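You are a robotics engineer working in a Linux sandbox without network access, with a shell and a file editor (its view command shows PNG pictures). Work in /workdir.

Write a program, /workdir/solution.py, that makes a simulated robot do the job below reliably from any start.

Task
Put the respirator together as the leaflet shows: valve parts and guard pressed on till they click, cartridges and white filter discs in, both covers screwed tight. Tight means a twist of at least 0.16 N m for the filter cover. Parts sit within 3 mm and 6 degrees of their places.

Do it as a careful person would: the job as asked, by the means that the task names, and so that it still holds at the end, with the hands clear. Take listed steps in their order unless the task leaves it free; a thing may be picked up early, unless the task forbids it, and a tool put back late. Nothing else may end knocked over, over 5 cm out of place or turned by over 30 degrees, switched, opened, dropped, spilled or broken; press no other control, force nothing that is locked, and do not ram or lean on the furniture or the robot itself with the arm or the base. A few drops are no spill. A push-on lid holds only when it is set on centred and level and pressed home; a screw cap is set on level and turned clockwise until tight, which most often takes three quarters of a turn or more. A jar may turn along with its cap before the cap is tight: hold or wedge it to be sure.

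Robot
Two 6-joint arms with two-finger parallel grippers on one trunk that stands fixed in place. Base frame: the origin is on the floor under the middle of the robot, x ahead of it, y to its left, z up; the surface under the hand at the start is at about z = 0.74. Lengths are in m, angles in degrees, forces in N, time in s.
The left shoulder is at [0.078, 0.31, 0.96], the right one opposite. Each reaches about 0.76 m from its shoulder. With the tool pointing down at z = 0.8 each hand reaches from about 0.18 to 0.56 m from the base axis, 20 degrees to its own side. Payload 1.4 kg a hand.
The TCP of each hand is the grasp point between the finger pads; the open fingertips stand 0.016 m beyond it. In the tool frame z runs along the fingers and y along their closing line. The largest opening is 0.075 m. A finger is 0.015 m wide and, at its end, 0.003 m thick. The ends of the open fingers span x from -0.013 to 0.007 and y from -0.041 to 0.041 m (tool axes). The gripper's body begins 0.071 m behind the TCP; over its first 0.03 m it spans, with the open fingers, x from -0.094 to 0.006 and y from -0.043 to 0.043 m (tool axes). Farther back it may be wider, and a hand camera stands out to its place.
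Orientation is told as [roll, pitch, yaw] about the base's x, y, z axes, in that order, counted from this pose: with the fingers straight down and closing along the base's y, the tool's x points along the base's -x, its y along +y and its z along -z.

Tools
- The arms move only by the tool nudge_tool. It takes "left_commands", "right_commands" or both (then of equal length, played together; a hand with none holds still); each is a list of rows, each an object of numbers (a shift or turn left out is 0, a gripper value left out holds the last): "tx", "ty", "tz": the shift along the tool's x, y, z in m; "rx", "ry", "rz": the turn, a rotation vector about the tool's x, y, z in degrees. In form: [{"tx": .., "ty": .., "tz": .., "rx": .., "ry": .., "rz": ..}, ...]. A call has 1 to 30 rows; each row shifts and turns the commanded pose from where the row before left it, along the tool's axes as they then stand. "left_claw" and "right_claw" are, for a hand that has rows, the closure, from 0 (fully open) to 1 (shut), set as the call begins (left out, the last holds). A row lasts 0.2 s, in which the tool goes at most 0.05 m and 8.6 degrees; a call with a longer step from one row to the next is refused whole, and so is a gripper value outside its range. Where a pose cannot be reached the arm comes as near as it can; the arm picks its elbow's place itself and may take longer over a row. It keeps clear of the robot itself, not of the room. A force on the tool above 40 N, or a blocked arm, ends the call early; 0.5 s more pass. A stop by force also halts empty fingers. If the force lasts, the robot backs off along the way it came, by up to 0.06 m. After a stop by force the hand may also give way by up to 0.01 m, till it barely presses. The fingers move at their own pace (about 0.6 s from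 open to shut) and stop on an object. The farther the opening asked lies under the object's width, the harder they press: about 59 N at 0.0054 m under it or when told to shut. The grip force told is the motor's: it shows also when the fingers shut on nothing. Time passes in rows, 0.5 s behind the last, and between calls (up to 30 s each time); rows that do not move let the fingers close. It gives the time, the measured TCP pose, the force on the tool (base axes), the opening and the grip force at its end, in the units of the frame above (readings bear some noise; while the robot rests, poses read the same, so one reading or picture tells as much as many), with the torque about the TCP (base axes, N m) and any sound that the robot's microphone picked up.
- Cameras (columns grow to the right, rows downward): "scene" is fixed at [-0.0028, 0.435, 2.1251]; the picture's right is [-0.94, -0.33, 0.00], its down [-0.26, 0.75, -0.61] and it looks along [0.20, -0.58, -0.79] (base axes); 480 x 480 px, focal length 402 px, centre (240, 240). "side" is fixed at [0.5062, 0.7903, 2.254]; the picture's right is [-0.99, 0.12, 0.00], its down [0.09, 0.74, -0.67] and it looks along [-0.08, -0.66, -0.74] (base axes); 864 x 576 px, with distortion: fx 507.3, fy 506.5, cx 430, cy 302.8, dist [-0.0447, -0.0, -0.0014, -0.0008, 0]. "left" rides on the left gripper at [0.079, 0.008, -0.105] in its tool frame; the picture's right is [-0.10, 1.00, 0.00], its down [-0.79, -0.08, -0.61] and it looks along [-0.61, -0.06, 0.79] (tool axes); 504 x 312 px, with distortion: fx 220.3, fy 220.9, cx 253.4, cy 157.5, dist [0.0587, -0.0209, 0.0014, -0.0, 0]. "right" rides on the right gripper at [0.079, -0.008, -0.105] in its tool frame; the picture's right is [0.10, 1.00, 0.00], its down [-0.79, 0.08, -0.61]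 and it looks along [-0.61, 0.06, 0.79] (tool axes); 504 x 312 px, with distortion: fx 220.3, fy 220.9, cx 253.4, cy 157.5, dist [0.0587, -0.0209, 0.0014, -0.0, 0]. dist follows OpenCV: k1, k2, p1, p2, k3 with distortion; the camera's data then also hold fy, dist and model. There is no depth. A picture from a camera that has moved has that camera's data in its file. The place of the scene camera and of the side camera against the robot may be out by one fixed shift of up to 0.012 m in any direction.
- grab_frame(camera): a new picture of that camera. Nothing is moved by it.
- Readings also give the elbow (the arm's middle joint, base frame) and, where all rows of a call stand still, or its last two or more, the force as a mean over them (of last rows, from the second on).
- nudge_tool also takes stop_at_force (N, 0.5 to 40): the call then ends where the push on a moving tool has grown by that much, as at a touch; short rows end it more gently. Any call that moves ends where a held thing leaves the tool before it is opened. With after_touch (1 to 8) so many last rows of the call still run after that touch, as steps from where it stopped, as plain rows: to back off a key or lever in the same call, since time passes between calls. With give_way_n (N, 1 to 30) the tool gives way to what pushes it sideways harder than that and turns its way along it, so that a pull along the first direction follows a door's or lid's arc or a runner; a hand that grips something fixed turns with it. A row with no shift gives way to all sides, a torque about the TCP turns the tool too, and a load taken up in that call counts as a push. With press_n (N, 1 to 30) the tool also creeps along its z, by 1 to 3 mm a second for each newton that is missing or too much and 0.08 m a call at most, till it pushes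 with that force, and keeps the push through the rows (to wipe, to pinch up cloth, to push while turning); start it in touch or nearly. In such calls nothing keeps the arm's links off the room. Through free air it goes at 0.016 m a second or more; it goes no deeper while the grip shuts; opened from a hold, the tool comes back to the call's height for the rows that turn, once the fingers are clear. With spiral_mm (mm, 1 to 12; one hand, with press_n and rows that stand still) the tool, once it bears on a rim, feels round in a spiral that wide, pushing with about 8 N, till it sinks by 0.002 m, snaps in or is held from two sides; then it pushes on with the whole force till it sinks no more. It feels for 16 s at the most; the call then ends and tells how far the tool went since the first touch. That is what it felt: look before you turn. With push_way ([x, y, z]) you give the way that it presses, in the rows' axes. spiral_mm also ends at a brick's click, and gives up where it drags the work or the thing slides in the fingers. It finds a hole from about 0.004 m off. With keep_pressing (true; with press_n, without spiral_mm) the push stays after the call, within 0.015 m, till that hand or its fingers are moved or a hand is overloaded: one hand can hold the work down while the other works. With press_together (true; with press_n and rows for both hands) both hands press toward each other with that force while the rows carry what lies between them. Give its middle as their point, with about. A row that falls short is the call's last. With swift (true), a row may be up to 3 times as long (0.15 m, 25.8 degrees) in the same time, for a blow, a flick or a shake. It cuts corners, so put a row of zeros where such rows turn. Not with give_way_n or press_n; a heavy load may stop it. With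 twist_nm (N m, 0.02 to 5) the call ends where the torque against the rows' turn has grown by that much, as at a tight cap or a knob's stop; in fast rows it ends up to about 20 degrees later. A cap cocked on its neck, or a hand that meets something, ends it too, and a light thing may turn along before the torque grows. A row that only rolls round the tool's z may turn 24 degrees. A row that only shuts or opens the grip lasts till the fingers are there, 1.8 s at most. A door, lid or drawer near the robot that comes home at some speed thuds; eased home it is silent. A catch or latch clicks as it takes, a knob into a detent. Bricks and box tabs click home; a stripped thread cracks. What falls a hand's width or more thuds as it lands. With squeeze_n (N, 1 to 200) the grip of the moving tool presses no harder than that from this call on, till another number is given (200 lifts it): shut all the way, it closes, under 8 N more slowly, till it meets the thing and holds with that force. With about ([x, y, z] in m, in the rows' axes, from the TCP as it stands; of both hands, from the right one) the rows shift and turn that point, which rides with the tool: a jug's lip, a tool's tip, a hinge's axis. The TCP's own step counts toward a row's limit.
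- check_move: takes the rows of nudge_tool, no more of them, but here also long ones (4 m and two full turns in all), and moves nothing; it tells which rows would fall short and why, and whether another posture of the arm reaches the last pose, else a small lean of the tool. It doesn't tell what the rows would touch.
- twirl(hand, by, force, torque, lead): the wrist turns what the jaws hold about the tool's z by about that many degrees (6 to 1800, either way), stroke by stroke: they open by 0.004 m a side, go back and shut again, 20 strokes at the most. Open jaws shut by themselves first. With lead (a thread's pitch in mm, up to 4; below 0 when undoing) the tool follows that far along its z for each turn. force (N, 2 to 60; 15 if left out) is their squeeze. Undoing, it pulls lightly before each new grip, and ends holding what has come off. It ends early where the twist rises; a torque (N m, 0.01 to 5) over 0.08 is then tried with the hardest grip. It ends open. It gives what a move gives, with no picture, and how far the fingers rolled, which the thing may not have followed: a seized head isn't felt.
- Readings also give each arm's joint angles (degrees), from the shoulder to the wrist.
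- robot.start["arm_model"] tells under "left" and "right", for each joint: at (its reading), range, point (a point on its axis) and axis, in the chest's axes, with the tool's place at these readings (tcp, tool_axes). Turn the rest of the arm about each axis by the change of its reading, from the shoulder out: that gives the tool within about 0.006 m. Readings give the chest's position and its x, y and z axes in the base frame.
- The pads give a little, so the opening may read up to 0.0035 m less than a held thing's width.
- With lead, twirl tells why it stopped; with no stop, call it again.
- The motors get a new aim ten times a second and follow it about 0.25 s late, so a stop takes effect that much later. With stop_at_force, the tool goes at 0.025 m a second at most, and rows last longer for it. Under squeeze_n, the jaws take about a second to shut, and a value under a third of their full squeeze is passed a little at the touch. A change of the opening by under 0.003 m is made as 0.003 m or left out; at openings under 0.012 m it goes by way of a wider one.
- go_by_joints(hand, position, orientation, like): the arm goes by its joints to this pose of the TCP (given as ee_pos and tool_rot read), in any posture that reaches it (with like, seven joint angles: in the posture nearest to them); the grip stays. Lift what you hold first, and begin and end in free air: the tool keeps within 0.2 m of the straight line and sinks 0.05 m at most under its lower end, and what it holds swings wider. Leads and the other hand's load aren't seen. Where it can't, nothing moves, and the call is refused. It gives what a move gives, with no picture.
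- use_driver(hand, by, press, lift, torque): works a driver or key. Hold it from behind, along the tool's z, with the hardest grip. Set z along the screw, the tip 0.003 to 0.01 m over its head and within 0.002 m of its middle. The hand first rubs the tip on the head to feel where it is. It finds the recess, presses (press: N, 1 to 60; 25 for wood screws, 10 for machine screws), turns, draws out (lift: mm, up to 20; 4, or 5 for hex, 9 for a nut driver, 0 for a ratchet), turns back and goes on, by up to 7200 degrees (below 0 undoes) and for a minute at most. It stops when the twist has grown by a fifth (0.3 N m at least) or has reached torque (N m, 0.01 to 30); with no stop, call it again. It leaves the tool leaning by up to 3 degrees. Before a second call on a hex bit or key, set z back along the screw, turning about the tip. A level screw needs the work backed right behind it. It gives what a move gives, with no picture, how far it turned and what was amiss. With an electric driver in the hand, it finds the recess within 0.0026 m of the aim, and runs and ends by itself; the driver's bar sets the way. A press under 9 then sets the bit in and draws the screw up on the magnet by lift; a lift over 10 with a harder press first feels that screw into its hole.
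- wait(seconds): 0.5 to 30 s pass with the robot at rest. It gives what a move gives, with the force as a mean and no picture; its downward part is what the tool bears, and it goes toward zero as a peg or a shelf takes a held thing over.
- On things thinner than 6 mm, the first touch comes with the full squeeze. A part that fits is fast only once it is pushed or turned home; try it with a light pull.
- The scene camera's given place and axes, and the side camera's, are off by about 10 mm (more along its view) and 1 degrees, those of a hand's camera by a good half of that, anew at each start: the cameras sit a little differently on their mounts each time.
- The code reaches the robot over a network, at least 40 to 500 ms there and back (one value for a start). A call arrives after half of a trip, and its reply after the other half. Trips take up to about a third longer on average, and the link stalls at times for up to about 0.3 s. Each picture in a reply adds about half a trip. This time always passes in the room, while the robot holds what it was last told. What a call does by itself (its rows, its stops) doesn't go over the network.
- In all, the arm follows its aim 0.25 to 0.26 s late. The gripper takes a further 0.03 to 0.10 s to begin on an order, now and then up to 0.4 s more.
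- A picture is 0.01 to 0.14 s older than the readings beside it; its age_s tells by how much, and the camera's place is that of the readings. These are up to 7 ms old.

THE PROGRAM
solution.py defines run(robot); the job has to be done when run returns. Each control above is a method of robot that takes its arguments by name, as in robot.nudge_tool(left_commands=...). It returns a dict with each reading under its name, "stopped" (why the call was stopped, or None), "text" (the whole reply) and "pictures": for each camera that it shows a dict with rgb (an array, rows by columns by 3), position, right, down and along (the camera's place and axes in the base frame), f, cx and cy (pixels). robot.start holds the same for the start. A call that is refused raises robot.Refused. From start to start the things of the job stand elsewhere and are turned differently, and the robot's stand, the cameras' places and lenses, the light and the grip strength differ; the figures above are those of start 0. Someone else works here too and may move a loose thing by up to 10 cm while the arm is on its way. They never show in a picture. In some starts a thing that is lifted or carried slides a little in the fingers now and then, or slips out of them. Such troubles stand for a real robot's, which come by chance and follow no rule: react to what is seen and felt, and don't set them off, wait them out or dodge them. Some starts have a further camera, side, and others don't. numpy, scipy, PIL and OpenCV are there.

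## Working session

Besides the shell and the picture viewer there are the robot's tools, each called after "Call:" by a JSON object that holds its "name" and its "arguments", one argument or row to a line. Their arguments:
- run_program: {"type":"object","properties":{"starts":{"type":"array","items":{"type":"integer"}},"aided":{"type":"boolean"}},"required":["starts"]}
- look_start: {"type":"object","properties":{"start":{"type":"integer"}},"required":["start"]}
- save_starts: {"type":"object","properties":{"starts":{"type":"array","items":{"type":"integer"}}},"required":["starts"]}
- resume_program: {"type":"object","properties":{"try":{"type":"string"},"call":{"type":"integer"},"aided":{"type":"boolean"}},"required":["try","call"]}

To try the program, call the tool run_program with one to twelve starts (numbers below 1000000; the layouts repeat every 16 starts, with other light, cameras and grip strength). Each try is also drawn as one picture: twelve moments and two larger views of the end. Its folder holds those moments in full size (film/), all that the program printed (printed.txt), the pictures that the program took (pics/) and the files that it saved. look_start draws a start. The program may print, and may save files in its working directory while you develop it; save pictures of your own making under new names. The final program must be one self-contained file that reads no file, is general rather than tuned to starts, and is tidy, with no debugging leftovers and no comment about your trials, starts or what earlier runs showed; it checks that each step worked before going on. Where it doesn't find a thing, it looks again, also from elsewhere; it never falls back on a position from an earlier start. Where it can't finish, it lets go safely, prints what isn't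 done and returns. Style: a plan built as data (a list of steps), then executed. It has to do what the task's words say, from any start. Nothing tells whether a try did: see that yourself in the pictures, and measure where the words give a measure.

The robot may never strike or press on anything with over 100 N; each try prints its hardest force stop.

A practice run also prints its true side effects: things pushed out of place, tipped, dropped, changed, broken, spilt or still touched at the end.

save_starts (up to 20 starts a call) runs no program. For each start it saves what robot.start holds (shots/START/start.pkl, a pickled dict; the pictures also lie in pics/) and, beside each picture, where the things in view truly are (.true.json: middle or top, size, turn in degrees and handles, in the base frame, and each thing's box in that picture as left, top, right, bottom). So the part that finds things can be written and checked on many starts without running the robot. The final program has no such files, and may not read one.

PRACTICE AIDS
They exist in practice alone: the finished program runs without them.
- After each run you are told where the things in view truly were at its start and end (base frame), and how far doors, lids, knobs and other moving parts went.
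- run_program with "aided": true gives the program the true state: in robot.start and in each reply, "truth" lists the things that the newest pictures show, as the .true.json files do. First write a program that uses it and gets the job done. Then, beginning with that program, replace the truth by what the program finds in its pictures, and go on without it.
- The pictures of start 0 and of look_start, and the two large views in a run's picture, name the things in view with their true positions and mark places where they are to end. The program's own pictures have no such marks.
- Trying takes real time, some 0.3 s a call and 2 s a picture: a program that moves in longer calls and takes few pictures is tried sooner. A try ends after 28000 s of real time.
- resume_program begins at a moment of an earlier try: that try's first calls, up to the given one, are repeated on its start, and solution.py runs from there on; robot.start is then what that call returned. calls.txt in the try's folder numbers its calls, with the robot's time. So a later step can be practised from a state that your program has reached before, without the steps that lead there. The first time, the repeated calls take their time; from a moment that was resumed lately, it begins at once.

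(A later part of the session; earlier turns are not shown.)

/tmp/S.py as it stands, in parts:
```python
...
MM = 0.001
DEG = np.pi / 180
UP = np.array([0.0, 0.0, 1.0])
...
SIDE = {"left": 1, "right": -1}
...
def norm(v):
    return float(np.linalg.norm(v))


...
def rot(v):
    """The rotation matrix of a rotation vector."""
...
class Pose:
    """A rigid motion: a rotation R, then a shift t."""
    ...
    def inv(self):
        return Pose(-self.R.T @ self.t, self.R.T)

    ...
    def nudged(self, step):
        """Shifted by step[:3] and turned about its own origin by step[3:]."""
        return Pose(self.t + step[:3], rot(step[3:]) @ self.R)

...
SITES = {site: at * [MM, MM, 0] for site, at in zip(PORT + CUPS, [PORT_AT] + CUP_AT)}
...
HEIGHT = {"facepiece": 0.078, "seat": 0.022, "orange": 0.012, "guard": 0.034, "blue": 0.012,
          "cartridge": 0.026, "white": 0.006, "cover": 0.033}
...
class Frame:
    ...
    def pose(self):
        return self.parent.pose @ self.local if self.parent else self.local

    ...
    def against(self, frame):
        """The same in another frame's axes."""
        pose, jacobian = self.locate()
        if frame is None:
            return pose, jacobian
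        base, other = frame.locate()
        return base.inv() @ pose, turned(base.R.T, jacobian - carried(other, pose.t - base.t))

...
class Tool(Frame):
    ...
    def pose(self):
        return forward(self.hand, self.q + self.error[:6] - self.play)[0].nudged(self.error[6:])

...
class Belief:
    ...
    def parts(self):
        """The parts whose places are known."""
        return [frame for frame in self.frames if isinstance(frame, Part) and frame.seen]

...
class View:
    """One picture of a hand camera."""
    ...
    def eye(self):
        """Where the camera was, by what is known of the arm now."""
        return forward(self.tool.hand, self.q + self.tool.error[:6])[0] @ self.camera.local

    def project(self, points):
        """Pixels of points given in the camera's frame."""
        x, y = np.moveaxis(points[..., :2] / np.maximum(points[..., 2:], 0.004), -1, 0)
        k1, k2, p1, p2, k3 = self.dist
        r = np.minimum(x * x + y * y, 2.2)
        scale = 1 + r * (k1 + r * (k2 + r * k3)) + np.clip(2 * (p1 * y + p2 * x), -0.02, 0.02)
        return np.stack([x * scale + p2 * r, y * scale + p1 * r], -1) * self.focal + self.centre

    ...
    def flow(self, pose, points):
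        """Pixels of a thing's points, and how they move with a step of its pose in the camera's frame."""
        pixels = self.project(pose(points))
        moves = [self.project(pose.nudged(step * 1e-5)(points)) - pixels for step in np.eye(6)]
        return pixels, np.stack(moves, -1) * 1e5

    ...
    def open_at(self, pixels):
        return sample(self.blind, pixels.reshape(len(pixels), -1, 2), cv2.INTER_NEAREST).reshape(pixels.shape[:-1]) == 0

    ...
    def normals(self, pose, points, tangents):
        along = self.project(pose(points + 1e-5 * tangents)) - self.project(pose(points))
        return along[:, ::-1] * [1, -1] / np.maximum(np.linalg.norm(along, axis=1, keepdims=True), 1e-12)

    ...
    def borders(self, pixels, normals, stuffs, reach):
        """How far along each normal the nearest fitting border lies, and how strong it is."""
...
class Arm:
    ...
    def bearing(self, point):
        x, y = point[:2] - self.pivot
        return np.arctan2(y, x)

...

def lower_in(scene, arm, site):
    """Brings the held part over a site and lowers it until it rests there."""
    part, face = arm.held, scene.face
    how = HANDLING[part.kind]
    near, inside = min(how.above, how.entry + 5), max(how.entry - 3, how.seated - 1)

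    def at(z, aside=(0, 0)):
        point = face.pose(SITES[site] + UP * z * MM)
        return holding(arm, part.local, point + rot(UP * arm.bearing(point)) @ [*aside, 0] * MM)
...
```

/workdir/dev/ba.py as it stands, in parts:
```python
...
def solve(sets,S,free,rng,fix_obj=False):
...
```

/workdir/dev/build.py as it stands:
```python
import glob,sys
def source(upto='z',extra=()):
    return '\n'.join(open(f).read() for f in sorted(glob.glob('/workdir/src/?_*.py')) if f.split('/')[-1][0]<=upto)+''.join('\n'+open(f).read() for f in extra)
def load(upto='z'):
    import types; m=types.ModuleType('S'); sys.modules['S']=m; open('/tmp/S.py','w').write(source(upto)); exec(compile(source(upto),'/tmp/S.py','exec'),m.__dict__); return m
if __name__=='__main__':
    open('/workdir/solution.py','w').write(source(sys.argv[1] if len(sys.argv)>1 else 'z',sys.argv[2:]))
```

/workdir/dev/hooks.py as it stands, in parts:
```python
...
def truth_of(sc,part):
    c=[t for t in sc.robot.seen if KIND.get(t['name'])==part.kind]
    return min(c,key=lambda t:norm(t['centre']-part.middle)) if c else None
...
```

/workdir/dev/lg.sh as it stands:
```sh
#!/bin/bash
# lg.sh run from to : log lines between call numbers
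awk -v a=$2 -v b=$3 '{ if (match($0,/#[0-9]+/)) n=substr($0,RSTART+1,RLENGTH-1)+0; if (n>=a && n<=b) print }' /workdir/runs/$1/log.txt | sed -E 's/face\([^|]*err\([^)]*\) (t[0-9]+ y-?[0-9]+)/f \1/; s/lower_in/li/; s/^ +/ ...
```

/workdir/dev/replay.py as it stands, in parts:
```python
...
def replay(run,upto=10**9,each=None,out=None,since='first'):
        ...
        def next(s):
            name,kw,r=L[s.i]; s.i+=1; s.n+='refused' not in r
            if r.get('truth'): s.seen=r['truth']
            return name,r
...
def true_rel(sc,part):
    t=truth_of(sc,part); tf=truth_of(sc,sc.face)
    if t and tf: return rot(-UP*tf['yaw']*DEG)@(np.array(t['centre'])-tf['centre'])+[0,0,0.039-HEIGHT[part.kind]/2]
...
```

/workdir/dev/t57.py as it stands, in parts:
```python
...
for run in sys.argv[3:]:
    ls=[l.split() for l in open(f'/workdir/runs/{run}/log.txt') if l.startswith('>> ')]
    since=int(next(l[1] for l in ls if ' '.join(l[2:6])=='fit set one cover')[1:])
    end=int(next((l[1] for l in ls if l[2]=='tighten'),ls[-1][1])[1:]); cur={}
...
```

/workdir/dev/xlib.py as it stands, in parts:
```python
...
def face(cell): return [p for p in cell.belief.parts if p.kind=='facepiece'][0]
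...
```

```bash
cd /workdir; bash dev/lg.sh 044_start45 722 766 190 | grep -v '^ *#.*relax'; bash dev/lg.sh 044_start46 820 866 190 | grep -v relax
```

```text
#723 take:1557 r cove(571 -253 816) t2 err(-6 4 -3) t1 s67 F(-1 -0 -3) w68.3
>> #723 li second cup in hand(3.5 -0.2 25.3)(-13 0 -56) t=932 real=1082
#726 li:1638 r f t0 y97 s78 | cove on(2.3 -0.4 135.9) t0.2 true(-0.4 5.7 142.5) t3 y329 s63!,63!,65! F(5 3 1) w67.8
#728 li:1641 r f t0 y97 s75 | cove on(-0.4 2.9 125.5) t4.9 true(-2.1 7.9 128.5) t8 y329 s63,70! F(4 3 1) w67.8
#730 li:1641 r f t0 y97 s73 | cove on(-0.6 2.8 107.0) t4.6 true(-1.4 5.8 108.5) t5 y329 s52,71! F(-4 -2 -1) w67.8
 trim (2.8 -0.6 -4.0) -> (0.0 -0.4 0.9) 2
#733 li:1646 r f t0 y97 s76 | cove on(-0.1 1.2 103.4) t4.7 true(-0.7 3.7 103.5) t5 y329 s73 F(-2 -0 -0) w67.8
 trim (1.1 -0.4 -6.2) -> (-0.2 0.1 0.8) 2
#736 descend:1633 r f t0 y97 s71 | cove on(0.0 -0.0 96.9) t4.3 true(-0.9 1.7 96.5) t5 y329 s71 F(-1 0 1) w67.8
 trim (-0.0 0.0 -4.6) -> (0.0 0.0 0.2) 1
#738 descend:1633 r f t0 y97 s73 | cove on(-0.1 0.1 92.4) t3.9 true(0.1 1.6 92.5) t5 y329 s76 F(-0 -1 1) w67.8
 trim (0.1 0.1 -4.8) -> (0.3 0.1 0.1) 1
#740 descend:1633 r f t0 y97 s60,63! | cove on(-0.3 0.2 87.3) t3.5 true(0.1 1.6 87.5) t4 y329 s74 F(-0 -0 0) w67.8
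 trim (0.3 0.3 -3.8) -> (0.2 0.3 0.3) 1
#742 take_aim:1515 r f t0 y97 s72 | cove on(-0.3 0.1 83.1) t3.1 true(0.1 1.6 82.5) t4 y329 s76 F(-1 -2 0) w67.8
 line_up (0.2 0.3 -4.6) -> (-1.9 -0.3 -4.7) 2
#745 take_aim:1515 r f t0 y97 s74 | cove on(1.0 -1.0 83.4) t3.3 true(1.0 0.5 82.5) t4 y329 s73 F(-3 -2 -1) w67.8
 line_up (-1.3 -0.4 -4.9) -> (-2.3 0.0 -5.3) 4
#750 take_aim:1515 r f t0 y97 s64,66! | cove on(0.9 -2.2 83.6) t3.7 true(0.8 -0.5 83.5) t5 y329 s75 F(2 2 0) w67.8
 line_up (-2.4 0.2 -5.1) -> (-1.6 0.2 -5.0) 1
#752 take_aim:1515 r f t0 y97 s67 | cove on(0.5 -1.4 83.7) t3.4 true(0.8 -0.5 83.5) t4 y329 s74 F(2 1 -1) w67.8
 sink (-1.5 0.2 -8.1) -> (1.2 0.2 -0.8) 2
#755 li:1652 r f t0 y96 s76 | cove on(-0.1 0.7 77.3) t2.5 true(-0.1 0.8 76.5) t3 y330 s74 F(-3 -2 2) w67.8
 #756 li F(0.4 0.4 2.1) Tz -0.05 moved(-0.1 -0.1 0.1) yaw -0
 #757 li F(-0.6 0.0 3.8) Tz -0.01 moved(-0.3 -0.2 -0.3) yaw -0
#758 li:1660 r f t0 y96 s79 | cove on(-0.0 0.5 77.2) t2.6 true(-1.1 0.9 76.5) t3 y330 s74 F(-1 0 4) w67.8
>> #758 catch_thread  t=968 real=1136
 #759 catch_thread F(-0.2 -0.4 3.8) Tz -0.04 moved(-0.1 -0.1 -0.1) yaw -0 w68.0 g7
#760 catch_thread:1704 r f t0 y96 s79 | cove on(-0.1 0.7 77.2) t2.5 true(-1.1 0.9 76.5) t3 y330 s79 F(-0 -0 4) w68.0
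 #761 sweep F(-2.8 -1.8 3.2) Tz 0.09 moved(0.5 -3.0 -2.6) yaw -44 w68.0 g7
#764 leave_on:1727 r f t0 y95 s64,66! | cove on(0.6 0.1 75.4) t1.2 true(-0.4 -1.0 75.5) t0 y288 s80 F(-1 -1 -1) w75.0
#766 leave_on:1729 r f t0 y95 s72 | cove on(0.7 0.6 76.2) t1.1 true(-0.4 -1.0 75.5) t0 y288 s93 F(-0 -0 -3) w75.0
>> #766 fit set the other cover on t=980 real=1158
#823 li:1646 l f t0 y99 s65,31! | cove on(0.4 -0.0 102.2) t1.7 true(1.2 0.1 101.5) t3 y168 s80 | cove on(-0.1 -0.1 74.7) t0.1 true(-0.1 -0.7 74.5) t0 y149 s97 F(-4 3 -1) w68.7
 trim (0.3 -0.2 -5.1) -> (0.4 -0.2 1.3) 2
#826 descend:1633 l f t0 y99 s57,45! | cove on(0.4 0.1 95.9) t1.3 true(0.2 0.3 95.5) t3 y168 s85 | cove on(-0.2 -0.2 74.7) t0.2 true(-0.1 -0.7 74.5) t0 y149 s97 F(-1 -0 0) w68.7
 trim (0.4 -0.1 -3.6) -> (0.8 -0.0 0.9) 3
#830 descend:1633 l f t0 y99 s53!,55,46! | cove on(0.8 0.4 91.4) t0.9 true(1.4 1.1 90.5) t2 y168 s86 | cove on(-0.2 -0.1 74.7) t0.2 true(-0.1 -0.7 74.5) t0 y149 s95 F(-3 3 -1) w68.7
 trim (0.9 -0.1 -3.9) -> (0.4 -0.1 0.4) 2
#833 descend:1633 l f t0 y99 s64,42! | cove on(0.6 0.2 87.2) t0.7 true(0.2 0.3 86.5) t2 y168 s85 | cove on(-0.2 -0.1 74.8) t0.2 true(-0.1 -0.7 74.5) t0 y149 s95 F(-2 2 -1) w68.7
 trim (0.6 -0.2 -3.7) -> (-1.5 -0.2 -1.6) 1
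#835 take_aim:1515 l f t0 y99 s58,49! | cove on(-1.1 -0.9 85.3) t0.9 true(-1.9 -0.4 84.5) t2 y168 s86 | cove on(-0.2 -0.1 74.8) t0.3 true(-0.1 -0.7 74.5) t0 y149 s95 F(-0 0 2) w68.7
 line_up (-1.4 -0.1 -6.8) -> (-1.7 0.2 -7.0) 6
#842 take_aim:1515 l f t0 y99 s57,50! | cove on(-1.5 -0.8 85.4) t1.0 true(-1.9 -0.4 84.5) t2 y168 s82 | cove on(-0.2 -0.1 74.8) t0.3 true(-0.1 -0.7 74.5) t0 y149 s93 F(-2 2 -0) w68.7
 line_up (-1.7 0.2 -6.9) -> (-2.3 0.2 -7.1) 1
#844 take_aim:1515 l f t0 y99 s63,49! | cove on(-2.0 -1.1 85.5) t1.2 true(-2.0 -1.4 84.5) t2 y168 s85 | cove on(-0.2 -0.1 74.8) t0.3 true(-0.1 -0.7 74.5) t0 y149 s93 F(1 -0 -0) w68.7
 sink (-2.3 0.3 -10.0) -> (-1.0 0.3 -4.2) 4
#849 li:1652 l f t0 y99 s69 | cove on(-1.2 -0.5 80.0) t0.4 true(-0.9 -0.5 79.5) t2 y168 s85 | cove on(-0.2 -0.1 74.8) t0.4 true(-0.1 -0.7 74.5) t0 y149 s95 F(-1 0 4) w68.7
 #850 li F(-1.1 0.6 3.3) Tz 0.03 moved(0.0 0.0 0.2) yaw 0
 #851 li F(0.9 -1.8 4.2) Tz 0.02 moved(-0.4 0.5 -0.5) yaw -0
#852 li:1660 l f t1 y99 s75 | cove on(-0.9 -0.4 79.6) t0.2 true(-0.7 0.4 78.5) t1 y168 s85 | cove on(-0.2 -0.1 74.8) t0.4 true(1.1 0.2 75.5) t1 y149 s95 F(1 -2 4) w68.7
 trim (-1.8 0.2 3.3) -> (-1.5 0.2 0.1) 1
#855 take_aim:1515 l f t0 y99 s63,53! | cove on(-1.0 -0.8 83.1) t0.3 true(-0.7 0.4 81.5) t2 y168 s87 | cove on(-0.2 -0.1 74.8) t0.4 true(-0.1 -0.7 74.5) t0 y149 s91 F(3 -3 -1) w68.7
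 sink (-1.3 -0.1 -7.6) -> (1.0 -0.6 -1.3) 4
#860 li:1652 l f t0 y99 s75 | cove on(0.6 -0.1 77.3) t0.9 true(0.2 0.3 76.5) t3 y168 s84 | cove on(-0.2 -0.1 74.8) t0.4 true(-0.1 -0.7 74.5) t0 y149 s96 F(-0 -0 1) w68.7
 #861 li F(-1.6 0.4 2.7) Tz -0.01 moved(-0.0 0.0 0.1) yaw -0
 #862 li F(2.0 -0.8 3.6) Tz 0.01 moved(-0.1 0.1 -0.2) yaw -0
#863 li:1660 l f t0 y99 s73 | cove on(0.3 -0.3 77.4) t1.2 true(0.2 0.3 76.5) t3 y168 s84 | cove on(-0.2 -0.1 74.8) t0.5 true(-0.1 -0.7 74.5) t0 y149 s94 F(2 -1 4) w68.7
>> #863 catch_thread  t=877 real=1120
 #864 catch_thread F(1.3 -1.4 4.3) Tz 0.04 moved(-0.1 0.1 -0.2) yaw -0 w69.4 g8
#865 catch_thread:1704 l f t0 y99 s73 | cove on(0.4 -0.1 77.1) t0.9 true(0.2 0.3 75.5) t2 y168 s87 | cove on(-0.2 -0.1 74.8) t0.5 true(-0.1 -0.7 74.5) t0 y149 s94 F(1 -1 4) w69.4
 #866 sweep F(4.6 -3.7 2.5) Tz 0.10 moved(1.0 1.3 -0.4) yaw -44 w69.4 g8
```

```bash
cd /workdir/dev; cat > t58.py <<'EOF'
"""t58.py tag 'stmts' runs: biases of the held cover"""
from replay import *
import S
exec(sys.argv[2],S.__dict__); out=[]
for run in sys.argv[3:]:
    ls=[l.split() for l in open(f'/workdir/runs/{run}/log.txt') if l.startswith('>> ')]
    since=int(next(l[1] for l in ls if ' '.join(l[2:6])=='fit set one cover')[1:])
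    end=int(next((l[1] for l in ls if l[2]=='tighten'),ls[-1][1])[1:])
    if run=='044_start44': end=858
    cur={}; lev={}
    def each(sc,who,arm,parts,bad):
        p=arm.held
        if not p or p.kind!='cover' or who not in('lower_in','descend','take_aim','catch_thread') or parts[0] is not sc.face: return
        b=rot(-UP*arm.bearing(p.pose.t)); t=truth_of(sc,p); tf=truth_of(sc,sc.face); tr=true_rel(sc,p)
        if tr is None or tf['tilt'] or tr[2]>0.1: return
        rel=p.against(sc.face)[0]; d=(rel(UP*HEIGHT[p.kind]/2)-UP*HEIGHT[p.kind]/2-tr)*1000; w=b@sc.face.pose.R@d
        site=min(SITES.values(),key=lambda x:norm(x[:2]-rel.t[:2])); c=cur.setdefault(p,[])
        if len(c)<8: c.append([w[0],w[1]*SIDE[arm.hand],d[0]*np.sign(site[0]),d[1],d[2],np.mean(sc.view.found.get(sc.face,np.nan)),np.mean(sc.view.found.get(p,np.nan))])
        if t['tilt']==0: lev.setdefault(p,[]).append([*(b@p.pose.R[:,2])[:2]/DEG*[1,SIDE[arm.hand]],*(b@sc.face.pose.R[:,2])[:2]/DEG*[1,SIDE[arm.hand]]])
    try: replay(run,end,each,None,since)
    except Exception as e: print('err',run,e)
    out+=[(run,i,np.r_[np.mean(c,0),np.mean(lev.get(p,[[np.nan]*4]),0)]) for i,(p,c) in enumerate(cur.items())]
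pickle.dump(out,open('/tmp/c_%s_%s.pkl'%(sys.argv[1],sys.argv[3]),'wb'))
EOF
cat > cal2.sh <<'EOF'
#!/bin/bash
cd /workdir/dev; export OMP_NUM_THREADS=1; rm -f /tmp/c_$1_*
python3 t58.py $1 "$2" 039_start{17,20,26,28,29,30,31} & python3 t58.py $1 "$2" 044_start{33,36,43,44,45,46,47}; wait
python3 - $1 <<'PY'
import sys,glob,pickle,numpy as np
R=[r for f in glob.glob('/tmp/c_%s_*.pkl'%sys.argv[1]) for r in pickle.load(open(f,'rb'))]
print(sys.argv[1],'   out side | fx fy z | shF shC | tilt c out side, f out side')
for i in (0,1):
    d=np.array([r[2] for r in R if r[1]==i]); print(' cover',i,len(d),' '.join('%+.2f'%x for x in np.nanmean(d,0)),'sd',' '.join('%.2f'%x for x in np.nanstd(d,0)[[0,1,4,7,8,9,10]]),'rms %.2f'%np.sqrt((d[:,:2]**2).sum(1).mean()))
PY
EOF
chmod +x cal2.sh; time ./cal2.sh base ""; ./cal2.sh plate "SHAPES['cover']=[Lathe([(0,29.4),(25.4,29.4),(25.4,31.9),(34.7,31.9),(34.7,0),(31.5,0)],'xtttt',[1,2,3,4],[3])]"
```

```text
base    out side | fx fy z | shF shC | tilt c out side, f out side
 cover 0 14 -0.31 -0.25 -0.00 -0.49 +0.93 +0.75 +0.80 +1.24 -0.03 +0.28 +0.32 sd 0.59 0.42 0.55 0.35 0.34 0.41 0.31 rms 0.83
 cover 1 13 -0.39 -0.24 +0.06 -0.33 +1.02 +0.82 +0.82 +1.14 +0.08 +0.43 +0.29 sd 0.51 0.46 0.59 0.39 0.21 0.33 0.33 rms 0.83
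plate    out side | fx fy z | shF shC | tilt c out side, f out side
 cover 0 14 -0.40 -0.25 +0.05 -0.53 +0.95 +0.75 +0.85 +1.26 -0.08 +0.28 +0.29 sd 0.61 0.41 0.58 0.38 0.36 0.39 0.32 rms 0.87
 cover 1 13 -0.42 -0.32 -0.00 -0.25 +0.97 +0.81 +0.83 +1.14 +0.08 +0.40 +0.32 sd 0.55 0.35 0.55 0.37 0.23 0.34 0.28 rms 0.84
real	0m30.288s
user	0m56.701s
sys	0m1.110s
```

```bash
cd /workdir/dev; grep -h -A12 '"filter cover"' ../shots/0/pics/*scene.true.json | tr -d ' \n' | cut -c1-400; echo; mk(){ echo "SHAPES['cover']=[Lathe([(0,$1-$5),($3,$1-$5),($3,$1),($2,$1),($4,0),(31.5,0)],'xtttt',[1,2,3,4],[3])]"; }; ./cal2.sh h33 "$(mk 33 34.7 25.4 34.7 2.5)"; ./cal2.sh r35 "$(mk 33 35.2 25.4 35.2 2.5)";  ./cal2.sh rw "$(mk 33 34.7 25.9 34.7 2.5)"; ./cal2.sh rb "$(mk 33 34.7 25.4 35.2 2.5)"
```

```text
{"time_s":0.0,"things":[{"name":"respiratorfacepiece","centre":[0.518,-0.086,0.787],"size":[0.16,0.143,0.078],"yaw":-74.0,"tilt":0,"foot_top_z":[0.748,0.826],"box":[141,294,179,338]},{"name":"filtercartridge","centre":[0.483,0.104,0.761],"size":[0.058,0.058,0.026],"yaw":92.0,"tilt":0,"foot_top_z":[0.748,0.774],"box":[135,364,153,383]},{"name":"whitefilterdisc","centre":[0.404,0.205,0.758],"size":[

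h33    out side | fx fy z | shF shC | tilt c out side, f out side
 cover 0 14 +0.04 -0.28 -0.21 -0.57 -0.38 +0.75 +0.82 +1.06 -0.03 +0.26 +0.34 sd 0.80 0.39 0.76 0.39 0.40 0.41 0.31 rms 0.93
 cover 1 13 -0.05 -0.18 -0.13 -0.41 -0.20 +0.82 +0.81 +0.94 +0.08 +0.44 +0.28 sd 0.54 0.55 0.55 0.39 0.26 0.34 0.31 rms 0.79
r35    out side | fx fy z | shF shC | tilt c out side, f out side
 cover 0 14 +0.83 -0.36 -0.69 -0.51 -1.14 +0.76 +0.78 +0.91 -0.03 +0.27 +0.35 sd 0.80 0.38 0.68 0.38 0.38 0.39 0.31 rms 1.26
 cover 1 13 +0.68 -0.34 -0.68 -0.22 -0.95 +0.83 +0.77 +0.80 +0.08 +0.49 +0.29 sd 0.46 0.39 0.42 0.33 0.27 0.33 0.27 rms 0.97
rw    out side | fx fy z | shF shC | tilt c out side, f out side
 cover 0 14 +0.65 -0.35 -0.58 -0.47 -1.02 +0.75 +0.86 +1.32 -0.02 +0.25 +0.30 sd 0.66 0.40 0.58 0.41 0.35 0.39 0.32 rms 1.07
 cover 1 13 +0.57 -0.24 -0.56 -0.31 -0.78 +0.82 +0.85 +1.20 +0.15 +0.45 +0.30 sd 0.48 0.51 0.45 0.41 0.28 0.34 0.27 rms 0.93
rb    out side | fx fy z | shF shC | tilt c out side, f out side
 cover 0 14 +0.78 -0.38 -0.67 -0.52 -0.95 +0.76 +0.80 +0.64 +0.01 +0.31 +0.39 sd 0.82 0.36 0.75 0.35 0.37 0.38 0.27 rms 1.24
 cover 1 13 +0.71 -0.28 -0.66 -0.30 -0.75 +0.83 +0.79 +0.55 +0.09 +0.46 +0.28 sd 0.49 0.50 0.52 0.29 0.28 0.31 0.22 rms 1.03
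```

```bash
cd /workdir/dev; python3 - <<'EOF'
import json,glob
for t in json.load(open(glob.glob('/workdir/shots/0/pics/*scene.true.json')[0]))['things']: print(t['name'],t['size'],t['foot_top_z'])
EOF
cat > t59.py <<'EOF'
"""collects close views of covers"""
from replay import *
out=[]
for run in sys.argv[2:]:
    ls=[l.split() for l in open(f'/workdir/runs/{run}/log.txt') if l.startswith('>> ')]
    since=int(next(l[1] for l in ls if ' '.join(l[2:6])=='fit set one cover')[1:])
    def each(sc,who,arm,parts,bad):
        v=sc.view
        for p in sc.parts:
            if p.kind=='cover' and p.seen and np.mean(v.found.get(p,0))>0.6 and (t:=truth_of(sc,p)):
                rel=p.against(v.camera)[0]
                if norm(rel.t)<0.25: out.append(dict(run=run,n=sc.robot.n,who=who,held=p is arm.held,site=p.site,tilt=t['tilt'],rel=(rel.t,rel.R),cam=(v.camera.pose.t,v.camera.pose.R),rgb=v.rgb.astype(np.uint8),blind=v.blind,focal=v.focal,centre=v.centre,dist=v.dist,tz=t['centre'][2],hand=arm.hand))
    try: replay(run,10**9,each,None,since)
    except Exception as e: print('err',run,e)
pickle.dump(out,open('/tmp/cv_%s.pkl'%sys.argv[1],'wb')); print(len(out))
EOF
export OMP_NUM_THREADS=1; python3 t59.py a 039_start{17,26,28,29,31} & python3 t59.py b 044_start{33,36,45,46,47}; wait
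python3 - <<'EOF'
import pickle,cv2,numpy as np
D=pickle.load(open('/tmp/cv_a.pkl','rb'))+pickle.load(open('/tmp/cv_b.pkl','rb'))
ims=[]
for run in ('039_start28','044_start47','044_start36','039_start17'):
    d=[d for d in D if d['run']==run and d['who']=='take' and d['held']][1]
    t=d['rel'][0]+d['rel'][1]@[0,0,.016]; c=t[:2]/t[2]*d['focal']+d['centre']
    im=cv2.getRectSubPix(d['rgb'],(140,130),tuple(map(float,c))); ims.append(cv2.resize(im,None,fx=5,fy=5,interpolation=cv2.INTER_CUBIC)[::-1,::-1,::-1])
cv2.imwrite('/tmp/m.jpg',np.vstack([np.hstack(ims[:2]),np.hstack(ims[2:])]))
EOF
```

```text
respirator facepiece [0.16, 0.143, 0.078] [0.748, 0.826]
filter cartridge [0.058, 0.058, 0.026] [0.748, 0.774]
white filter disc [0.057, 0.057, 0.006] [0.755, 0.761]
filter cartridge [0.058, 0.058, 0.026] [0.748, 0.774]
white filter disc [0.057, 0.057, 0.006] [0.755, 0.761]
valve seat [0.03, 0.03, 0.022] [0.747, 0.772]
orange valve disc [0.027, 0.027, 0.012] [0.748, 0.76]
valve guard [0.04, 0.04, 0.034] [0.748, 0.782]
blue valve disc [0.032, 0.032, 0.012] [0.748, 0.76]
filter cover [0.07, 0.07, 0.033] [0.748, 0.781]
blue valve disc [0.032, 0.032, 0.012] [0.748, 0.76]
filter cover [0.07, 0.07, 0.033] [0.748, 0.781]
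respirator board [0.66, 0.3, 0.016] [0.74, 0.756]
742
771
```

View /tmp/m.jpg

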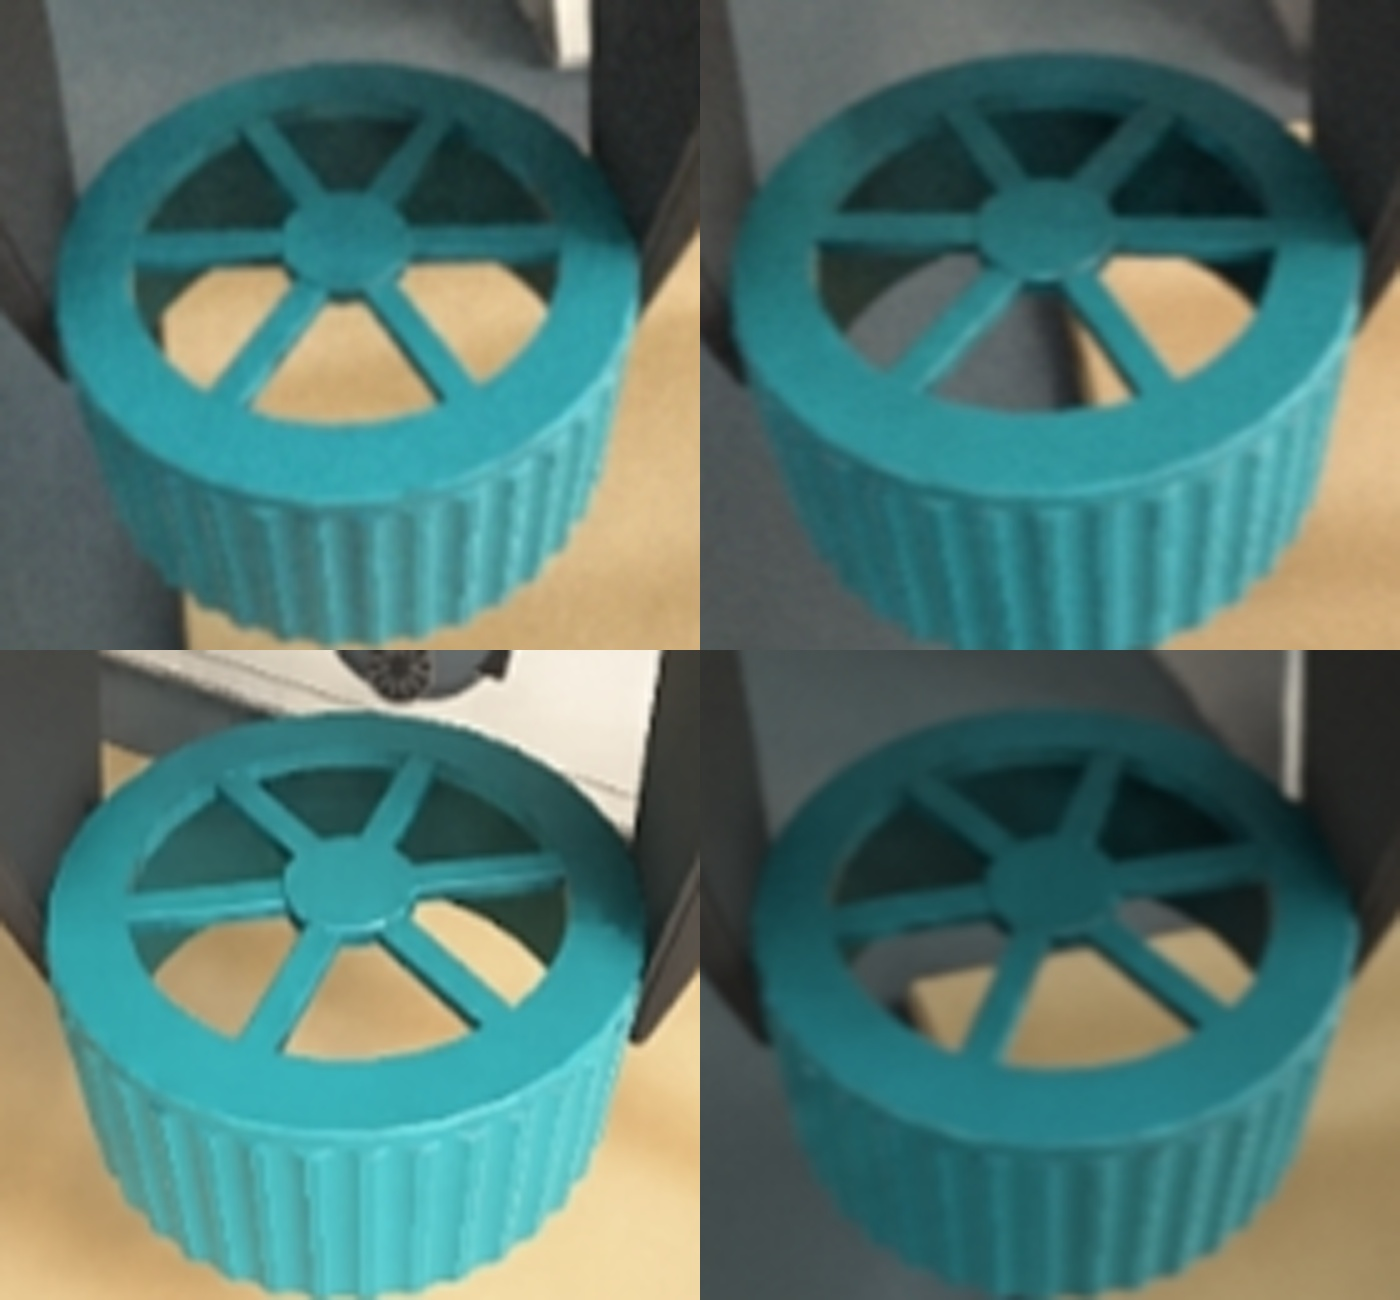

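```bash
cd /workdir/dev; cat > t60.py <<'EOF'
"""calibrates the cover's shape"""
from replay import *
import S
D=pickle.load(open('/tmp/cv_a.pkl','rb'))+pickle.load(open('/tmp/cv_b.pkl','rb'))
D=[d for d in D if d['tilt']==0][::2]; print(len(D))
names=['Rt','Rr','H','Rw','plate']; th=np.array([34.5,35.0,32.5,25.4,2.0])
def view_of(d):
    v=View.__new__(View); v.rgb=d['rgb'].astype(np.float32); v.blind=d['blind']; v.focal,v.centre,v.dist=d['focal'],d['centre'],d['dist']; return v
def points(th,eye):
    Rt,Rr,H,Rw,pl=th*MM; a0=np.arctan2(eye[1],eye[0]); P=[];T=[];L=[];sg=[]
    def arc(R,z,angles,label,s):
        a=a0+angles*DEG; P.append(np.c_[R*np.cos(a),R*np.sin(a),z+0*a]); T.append(s*np.c_[-np.sin(a),np.cos(a),0*a]); L.extend([label]*len(a))
    lim=np.degrees(np.arccos(min(0.035/np.hypot(*eye[:2]),1)))
    arc(Rt,H,np.linspace(lim+15,345-lim,36),0,1); arc(Rr,0,np.linspace(-lim+6,lim-6,22),1,1)
    arc(Rw,H,np.linspace(-lim+10,lim-10,20),2,-1); arc(Rw,H-pl,np.linspace(lim+25,335-lim,24),3,-1)
    for s in (1,-1):
        a=a0+s*lim*DEG; z=np.linspace(.003,.027,7); P.append(np.c_[Rr*np.cos(a)+0*z,Rr*np.sin(a)+0*z,z]); T.append(np.tile([0,0,s*1.],(7,1))); L.extend([4]*7)
    return np.vstack(P),np.vstack(T),np.array(L)
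for d in D: d['pose']=Pose(*d['rel']); d['v']=view_of(d)
for it in range(6):
    A=np.zeros((5,5)); b=np.zeros(5); res={k:[] for k in range(5)}; tl=[]; zb=[]
    for d in D:
        v=d['v']; up=d['cam'][1].T@UP
        for k in range(3):
            pose=d['pose']; eye=pose.inv().t; X,T,L=points(th,eye); px,fl=v.flow(pose,X); n=v.normals(pose,X,T)
            c=v.project(pose(UP*.02)); flip=np.where((L==2)|(L==3),-1,1)*np.sign(((px-np.where((L[:,None]==2)|(L[:,None]==3),v.project(pose(UP*.032)),c))*n).sum(1)); n=n*flip[:,None]
            off,st=v.borders(px,n,np.full(len(X),2),2 if it<2 else 1.5); w=v.open_at(px)*np.clip(st/12,0,1)**2/0.45**2/(1+(off/0.6)**2)
            J=np.einsum('ni,nij->nj',n,fl); Js=np.array([((v.project(pose(points(th+e*.01,eye)[0]))-px)*n).sum(1)/.01 for e in np.eye(5)]).T
            Pp=np.zeros((6,6)); Pp[3:,3:]=np.eye(3)/(TP:=float(sys.argv[1])*DEG)**2; err=np.r_[0,0,0,np.cross(pose.R[:,2],up)]
            N=J.T*w@J+Pp+np.eye(6); g=J.T*w@off+Pp@err; d['pose']=pose.nudged(np.linalg.solve(N,g))
        C=Js.T*w@J; A+=Js.T*w@Js-C@np.linalg.solve(N,C.T); b+=Js.T*w@off-C@np.linalg.solve(N,g)
        for k in range(5):
            if w[L==k].sum()>5: res[k].append(np.average(off[L==k],weights=w[L==k]))
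        ax=d['cam'][1]@d['pose'].R[:,2]; way=-d['cam'][1][:,2]*[1,1,0]; tl.append(ax@way/norm(way)/DEG)
        zb.append([(Pose(*d['cam'])@d['pose']).t[2]-(Pose(*d['cam'])@Pose(*d['rel'])).t[2],d['held']])
    A[1,1]+=1e9; b[1]+=1e9*(float(sys.argv[2])-th[1]); th=th+np.linalg.solve(A,b)
    print(dict(zip(names,th.round(2).tolist())),'res',[round(np.mean(res[k]),2).item() for k in res],'tilt %.2f sd %.2f'%(np.mean(tl),np.std(tl)),'dz %.2f'%(1000*np.mean([z for z,h in zb if h])))
EOF
export OMP_NUM_THREADS=1; python3 t60.py 0.3 35 > /tmp/a1 & python3 t60.py 10 35 > /tmp/a2; wait; cat /tmp/a1 /tmp/a2
```

```text
609
{'Rt': 34.37, 'Rr': 35.0, 'H': 32.24, 'Rw': 25.68, 'plate': 2.34} res [-0.06, -0.1, -0.09, -0.24, 0.05] tilt 0.12 sd 0.38 dz -1.57
{'Rt': 34.32, 'Rr': 35.0, 'H': 32.21, 'Rw': 25.76, 'plate': 2.41} res [-0.01, -0.04, 0.02, -0.19, 0.03] tilt -0.08 sd 0.37 dz -1.07
{'Rt': 34.3, 'Rr': 35.0, 'H': 32.21, 'Rw': 25.78, 'plate': 2.42} res [-0.01, -0.02, 0.03, -0.12, 0.02] tilt -0.13 sd 0.37 dz -0.96
{'Rt': 34.3, 'Rr': 35.0, 'H': 32.21, 'Rw': 25.79, 'plate': 2.41} res [-0.01, -0.01, 0.03, -0.1, 0.02] tilt -0.14 sd 0.37 dz -0.93
{'Rt': 34.29, 'Rr': 35.0, 'H': 32.21, 'Rw': 25.8, 'plate': 2.4} res [-0.01, -0.01, 0.04, -0.09, 0.02] tilt -0.15 sd 0.37 dz -0.93
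{'Rt': 34.29, 'Rr': 35.0, 'H': 32.21, 'Rw': 25.8, 'plate': 2.39} res [-0.01, -0.01, 0.04, -0.09, 0.02] tilt -0.15 sd 0.38 dz -0.93
609
{'Rt': 34.4, 'Rr': 35.0, 'H': 32.25, 'Rw': 25.81, 'plate': 2.49} res [-0.07, -0.08, -0.05, -0.24, 0.06] tilt 0.32 sd 0.92 dz -1.55
{'Rt': 34.37, 'Rr': 35.0, 'H': 32.25, 'Rw': 25.95, 'plate': 2.61} res [-0.02, -0.04, 0.01, -0.18, 0.03] tilt -0.14 sd 0.91 dz -0.99
{'Rt': 34.36, 'Rr': 35.0, 'H': 32.25, 'Rw': 26.0, 'plate': 2.64} res [-0.02, -0.03, 0.02, -0.1, 0.04] tilt -0.27 sd 0.92 dz -0.92
{'Rt': 34.36, 'Rr': 35.0, 'H': 32.26, 'Rw': 26.02, 'plate': 2.64} res [-0.02, -0.03, 0.03, -0.08, 0.03] tilt -0.32 sd 0.95 dz -0.90
{'Rt': 34.36, 'Rr': 35.0, 'H': 32.27, 'Rw': 26.03, 'plate': 2.63} res [-0.01, -0.03, 0.03, -0.07, 0.04] tilt -0.35 sd 0.98 dz -0.90
{'Rt': 34.36, 'Rr': 35.0, 'H': 32.27, 'Rw': 26.04, 'plate': 2.62} res [-0.01, -0.03, 0.03, -0.07, 0.04] tilt -0.36 sd 0.96 dz -0.90
```

```bash
cd /workdir/dev; ./cal2.sh n1 "SHAPES['cover']=[Lathe([(0,29.8),(25.8,29.8),(25.8,32.2),(34.3,32.2),(34.3,29.8),(35,29.8),(35,0),(31.5,0)],'xtttttt',[1,2,3,6],[5])]"; ./cal2.sh n2 "SHAPES['cover']=[Lathe([(0,29.8),(25.8,29.8),(25.8,32.2),(34.3,32.2),(35,28),(35,0),(31.5,0)],'xttttt',[1,2,3,5],[4])]"
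```

```text
n1    out side | fx fy z | shF shC | tilt c out side, f out side
 cover 0 14 +0.87 -0.24 -0.65 -0.57 -0.13 +0.74 +0.86 +0.94 -0.03 +0.26 +0.30 sd 0.76 0.57 0.60 0.35 0.35 0.42 0.40 rms 1.31
 cover 1 13 +0.67 -0.37 -0.72 -0.19 +0.01 +0.81 +0.84 +0.86 +0.12 +0.38 +0.34 sd 0.52 0.36 0.53 0.37 0.23 0.35 0.28 rms 1.00
n2    out side | fx fy z | shF shC | tilt c out side, f out side
 cover 0 14 +0.85 -0.23 -0.63 -0.59 -0.14 +0.75 +0.87 +0.94 -0.04 +0.25 +0.27 sd 0.76 0.57 0.59 0.35 0.36 0.42 0.39 rms 1.29
 cover 1 13 +0.73 -0.28 -0.71 -0.30 -0.04 +0.81 +0.85 +0.86 +0.10 +0.40 +0.30 sd 0.52 0.49 0.52 0.38 0.24 0.34 0.32 rms 1.06
```

```bash
cd /workdir/dev; mk(){ echo "SHAPES['cover']=[Lathe([(0,$1-2.4),($3,$1-2.4),($3,$1),($2,$1),($4,28),($4,0),(31.5,0)],'xttttt',[1,2,3,5],[4])]"; }; ./cal2.sh n3 "$(mk 32 34.05 25.6 34.75)"; ./cal2.sh n4 "$(mk 32.2 33.9 25.3 34.9)"; ./cal2.sh n5 "$(mk 32.5 33.8 25.3 34.9)"
```

```text
n3    out side | fx fy z | shF shC | tilt c out side, f out side
 cover 0 14 +0.07 -0.29 -0.24 -0.47 +0.76 +0.75 +0.86 +0.93 -0.05 +0.29 +0.34 sd 0.63 0.40 0.57 0.37 0.34 0.42 0.32 rms 0.80
 cover 1 13 +0.04 -0.35 -0.31 -0.26 +0.73 +0.80 +0.84 +0.82 +0.09 +0.38 +0.32 sd 0.53 0.35 0.62 0.38 0.23 0.34 0.29 rms 0.73
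n4    out side | fx fy z | shF shC | tilt c out side, f out side
 cover 0 14 +0.03 -0.28 -0.20 -0.49 +0.70 +0.75 +0.85 +0.42 -0.01 +0.33 +0.35 sd 0.65 0.39 0.62 0.37 0.34 0.41 0.30 rms 0.80
 cover 1 13 +0.09 -0.30 -0.30 -0.34 +0.65 +0.81 +0.83 +0.39 +0.09 +0.39 +0.36 sd 0.51 0.48 0.64 0.34 0.24 0.32 0.31 rms 0.76
n5    out side | fx fy z | shF shC | tilt c out side, f out side
 cover 0 14 +0.09 -0.28 -0.23 -0.49 +0.40 +0.75 +0.85 +0.31 +0.01 +0.33 +0.32 sd 0.64 0.38 0.59 0.37 0.32 0.40 0.30 rms 0.80
 cover 1 13 +0.15 -0.30 -0.33 -0.33 +0.41 +0.82 +0.82 +0.26 +0.10 +0.38 +0.36 sd 0.51 0.47 0.65 0.37 0.23 0.32 0.31 rms 0.77
```

```bash
cd /workdir; grep -E '^(>>|!!)|heard|REFUSED|END' runs/044_start42/log.txt | cut -c1-150 | head -60; grep -E '^(>>|!!)|heard|REFUSED|END' runs/044_start43/log.txt | cut -c1-150 | tail -32
```

```text
>> #0 find  t=0 real=0
!! #122 find: cannot find the cartridge
>> #122 recover  t=283 real=192
>> #122 fit press the valve seat into the small port t=283 real=192
>> #125 take right facepiece lean 22 turn 87 cost 0.5 t=287 real=196
>> #155 put_down (430 114 822) t=324 real=229
>> #177 take right seat lean 12 turn -10 cost 7.8 t=356 real=279
>> #200 lower_in port in hand(3.2 -0.2 22.4)(-13 0 -56) t=384 real=303
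>> #225 press_home  t=410 real=342
   #229 nudge_tool {'heard': 'snap'}
>> #235 fit press the orange disc onto the seat's pin t=426 real=376
>> #237 take left orange lean 12 turn 0 cost 7.0 t=434 real=380
>> #259 lower_in port in hand(-1.0 -0.3 18.4)(-12 1 -56) t=464 real=410
>> #280 press_home  t=485 real=444
   #285 nudge_tool {'heard': 'snap'}
>> #291 fit press the guard on t=503 real=476
>> #293 take right guard lean 12 turn 0 cost 7.6 t=509 real=480
>> #314 lower_in port in hand(4.8 0.1 33.0)(-12 -0 -56) t=535 real=504
>> #349 press_home  t=570 real=556
   #352 nudge_tool {'heard': 'snap'}
>> #358 fit press a blue disc onto the pin in one cup t=584 real=579
>> #361 take left facepiece lean 10 turn 35 cost 0.4 t=592 real=584
>> #388 put_down (365 15 822) t=624 real=615
>> #418 take left blue lean 18 turn -29 cost 6.8 t=657 real=702
   #431 go_by_joints {'heard': 'pop'}
>> #440 lower_in second cup in hand(0.9 -0.2 22.0)(-18 -0 -54) t=685 real=745
!! #443 lower_in: the facepiece has moved
!! #443 fit: the facepiece has moved
>> #443 recover  t=690 real=753
>> #443 fit press a blue disc onto the pin in one cup t=690 real=753
>> #462 put_down (365 124 770) t=741 real=814
>> #480 take right blue lean 18 turn -10 cost 6.1 t=770 real=850
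>> #502 lower_in first cup in hand(4.0 -0.2 17.5)(-21 -0 -53) t=800 real=875
!! #532 lower_in: the facepiece has moved
!! #532 fit: the facepiece has moved
>> #532 recover  t=832 real=928
>> #533 fit press a blue disc onto the pin in one cup t=835 real=934
>> #546 put_down (419 -260 764) t=862 real=968
>> #561 take right blue lean 18 turn 0 cost 5.9 t=884 real=997
>> #580 lower_in first cup in hand(0.9 -0.3 18.4)(-19 -0 -54) t=907 real=1021
>> #623 press_home  t=949 real=1087
!! #633 press_home: the blue valve disc did not click
!! #633 fit: the blue valve disc did not click
>> #633 recover  t=970 real=1136
>> #634 fit press a blue disc onto the pin in one cup t=972 real=1142
>> #647 put_down (415 -260 764) t=1000 real=1181
>> #664 take right blue lean 18 turn 0 cost 5.9 t=1023 real=1213
>> #683 lower_in first cup in hand(2.6 -0.3 18.4)(-20 0 -54) t=1046 real=1233
>> #729 press_home  t=1092 real=1297
   #738 nudge_tool {'heard': 'snap'}
>> #744 fit press a blue disc onto the pin in the other cup t=1118 real=1354
!! #744 fit: no way to take the blue valve disc
>> #744 recover  t=1118 real=1354
>> #744 fit press a blue disc onto the pin in the other cup t=1118 real=1354
!! #744 fit: no way to take the blue valve disc
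>> #744 recover  t=1118 real=1354
>> #744 fit press a blue disc onto the pin in the other cup t=1118 real=1354
!! #744 fit: no way to take the blue valve disc
!! ABORTED
END real=1355 calls=744
>> #761 set_fork  t=749 real=959
>> #772 stroke left lean 12 162 deg, turned 44 fork 76 t=768 real=974
>> #807 stroke left lean 12 162 deg, turned 205 fork 76 t=803 real=1043
>> #834 stroke left lean 12 162 deg, turned 367 fork 76 t=836 real=1108
>> #862 stroke left lean 12 162 deg, turned 528 fork 76 t=869 real=1175
>> #886 stroke left lean 12 162 deg, turned 690 fork 76 t=900 real=1234
>> #919 stroke left lean 12 162 deg, turned 761 fork 76 t=948 real=1330
>> #969 tighten  t=1006 real=1428
>> #974 set_fork  t=1018 real=1437
>> #989 stroke right lean 4 96 deg, turned 44 fork 76 t=1040 real=1454
>> #1015 stroke right lean 4 96 deg, turned 140 fork 76 t=1066 real=1505
>> #1039 stroke right lean 4 96 deg, turned 235 fork 76 t=1092 real=1552
>> #1065 stroke right lean 4 96 deg, turned 331 fork 76 t=1120 real=1606
>> #1091 stroke right lean 4 96 deg, turned 427 fork 76 t=1148 real=1661
>> #1117 stroke right lean 4 96 deg, turned 522 fork 76 t=1176 real=1714
>> #1141 stroke right lean 4 96 deg, turned 618 fork 76 t=1202 real=1764
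>> #1172 stroke right lean 4 96 deg, turned 714 fork 76 t=1237 real=1826
>> #1202 stroke right lean 4 96 deg, turned 808 fork 76 t=1276 real=1895
>> #1238 stroke right lean 4 96 deg, turned 904 fork 76 t=1321 real=1950
>> #1271 stroke right lean 4 96 deg, turned 999 fork 76 t=1365 real=2012
!! #1274 stroke: the filter cover has moved
!! #1274 tighten: the filter cover has moved
>> #1274 recover  t=1370 real=2015
>> #1279 tighten  t=1381 real=2021
>> #1320 take right facepiece lean 10 turn -22 cost 0.5 t=1467 real=2085
>> #1345 put_down (356 10 849) t=1491 real=2107
!! #1371 tighten: the facepiece had to be moved for the hands to get at the cover
>> #1371 recover  t=1517 real=2152
>> #1371 tighten  t=1517 real=2152
>> #1374 set_fork  t=1528 real=2159
>> #1387 stroke left lean 0 162 deg, turned 999 fork 76 t=1546 real=2173
END real=2241 calls=1422
```

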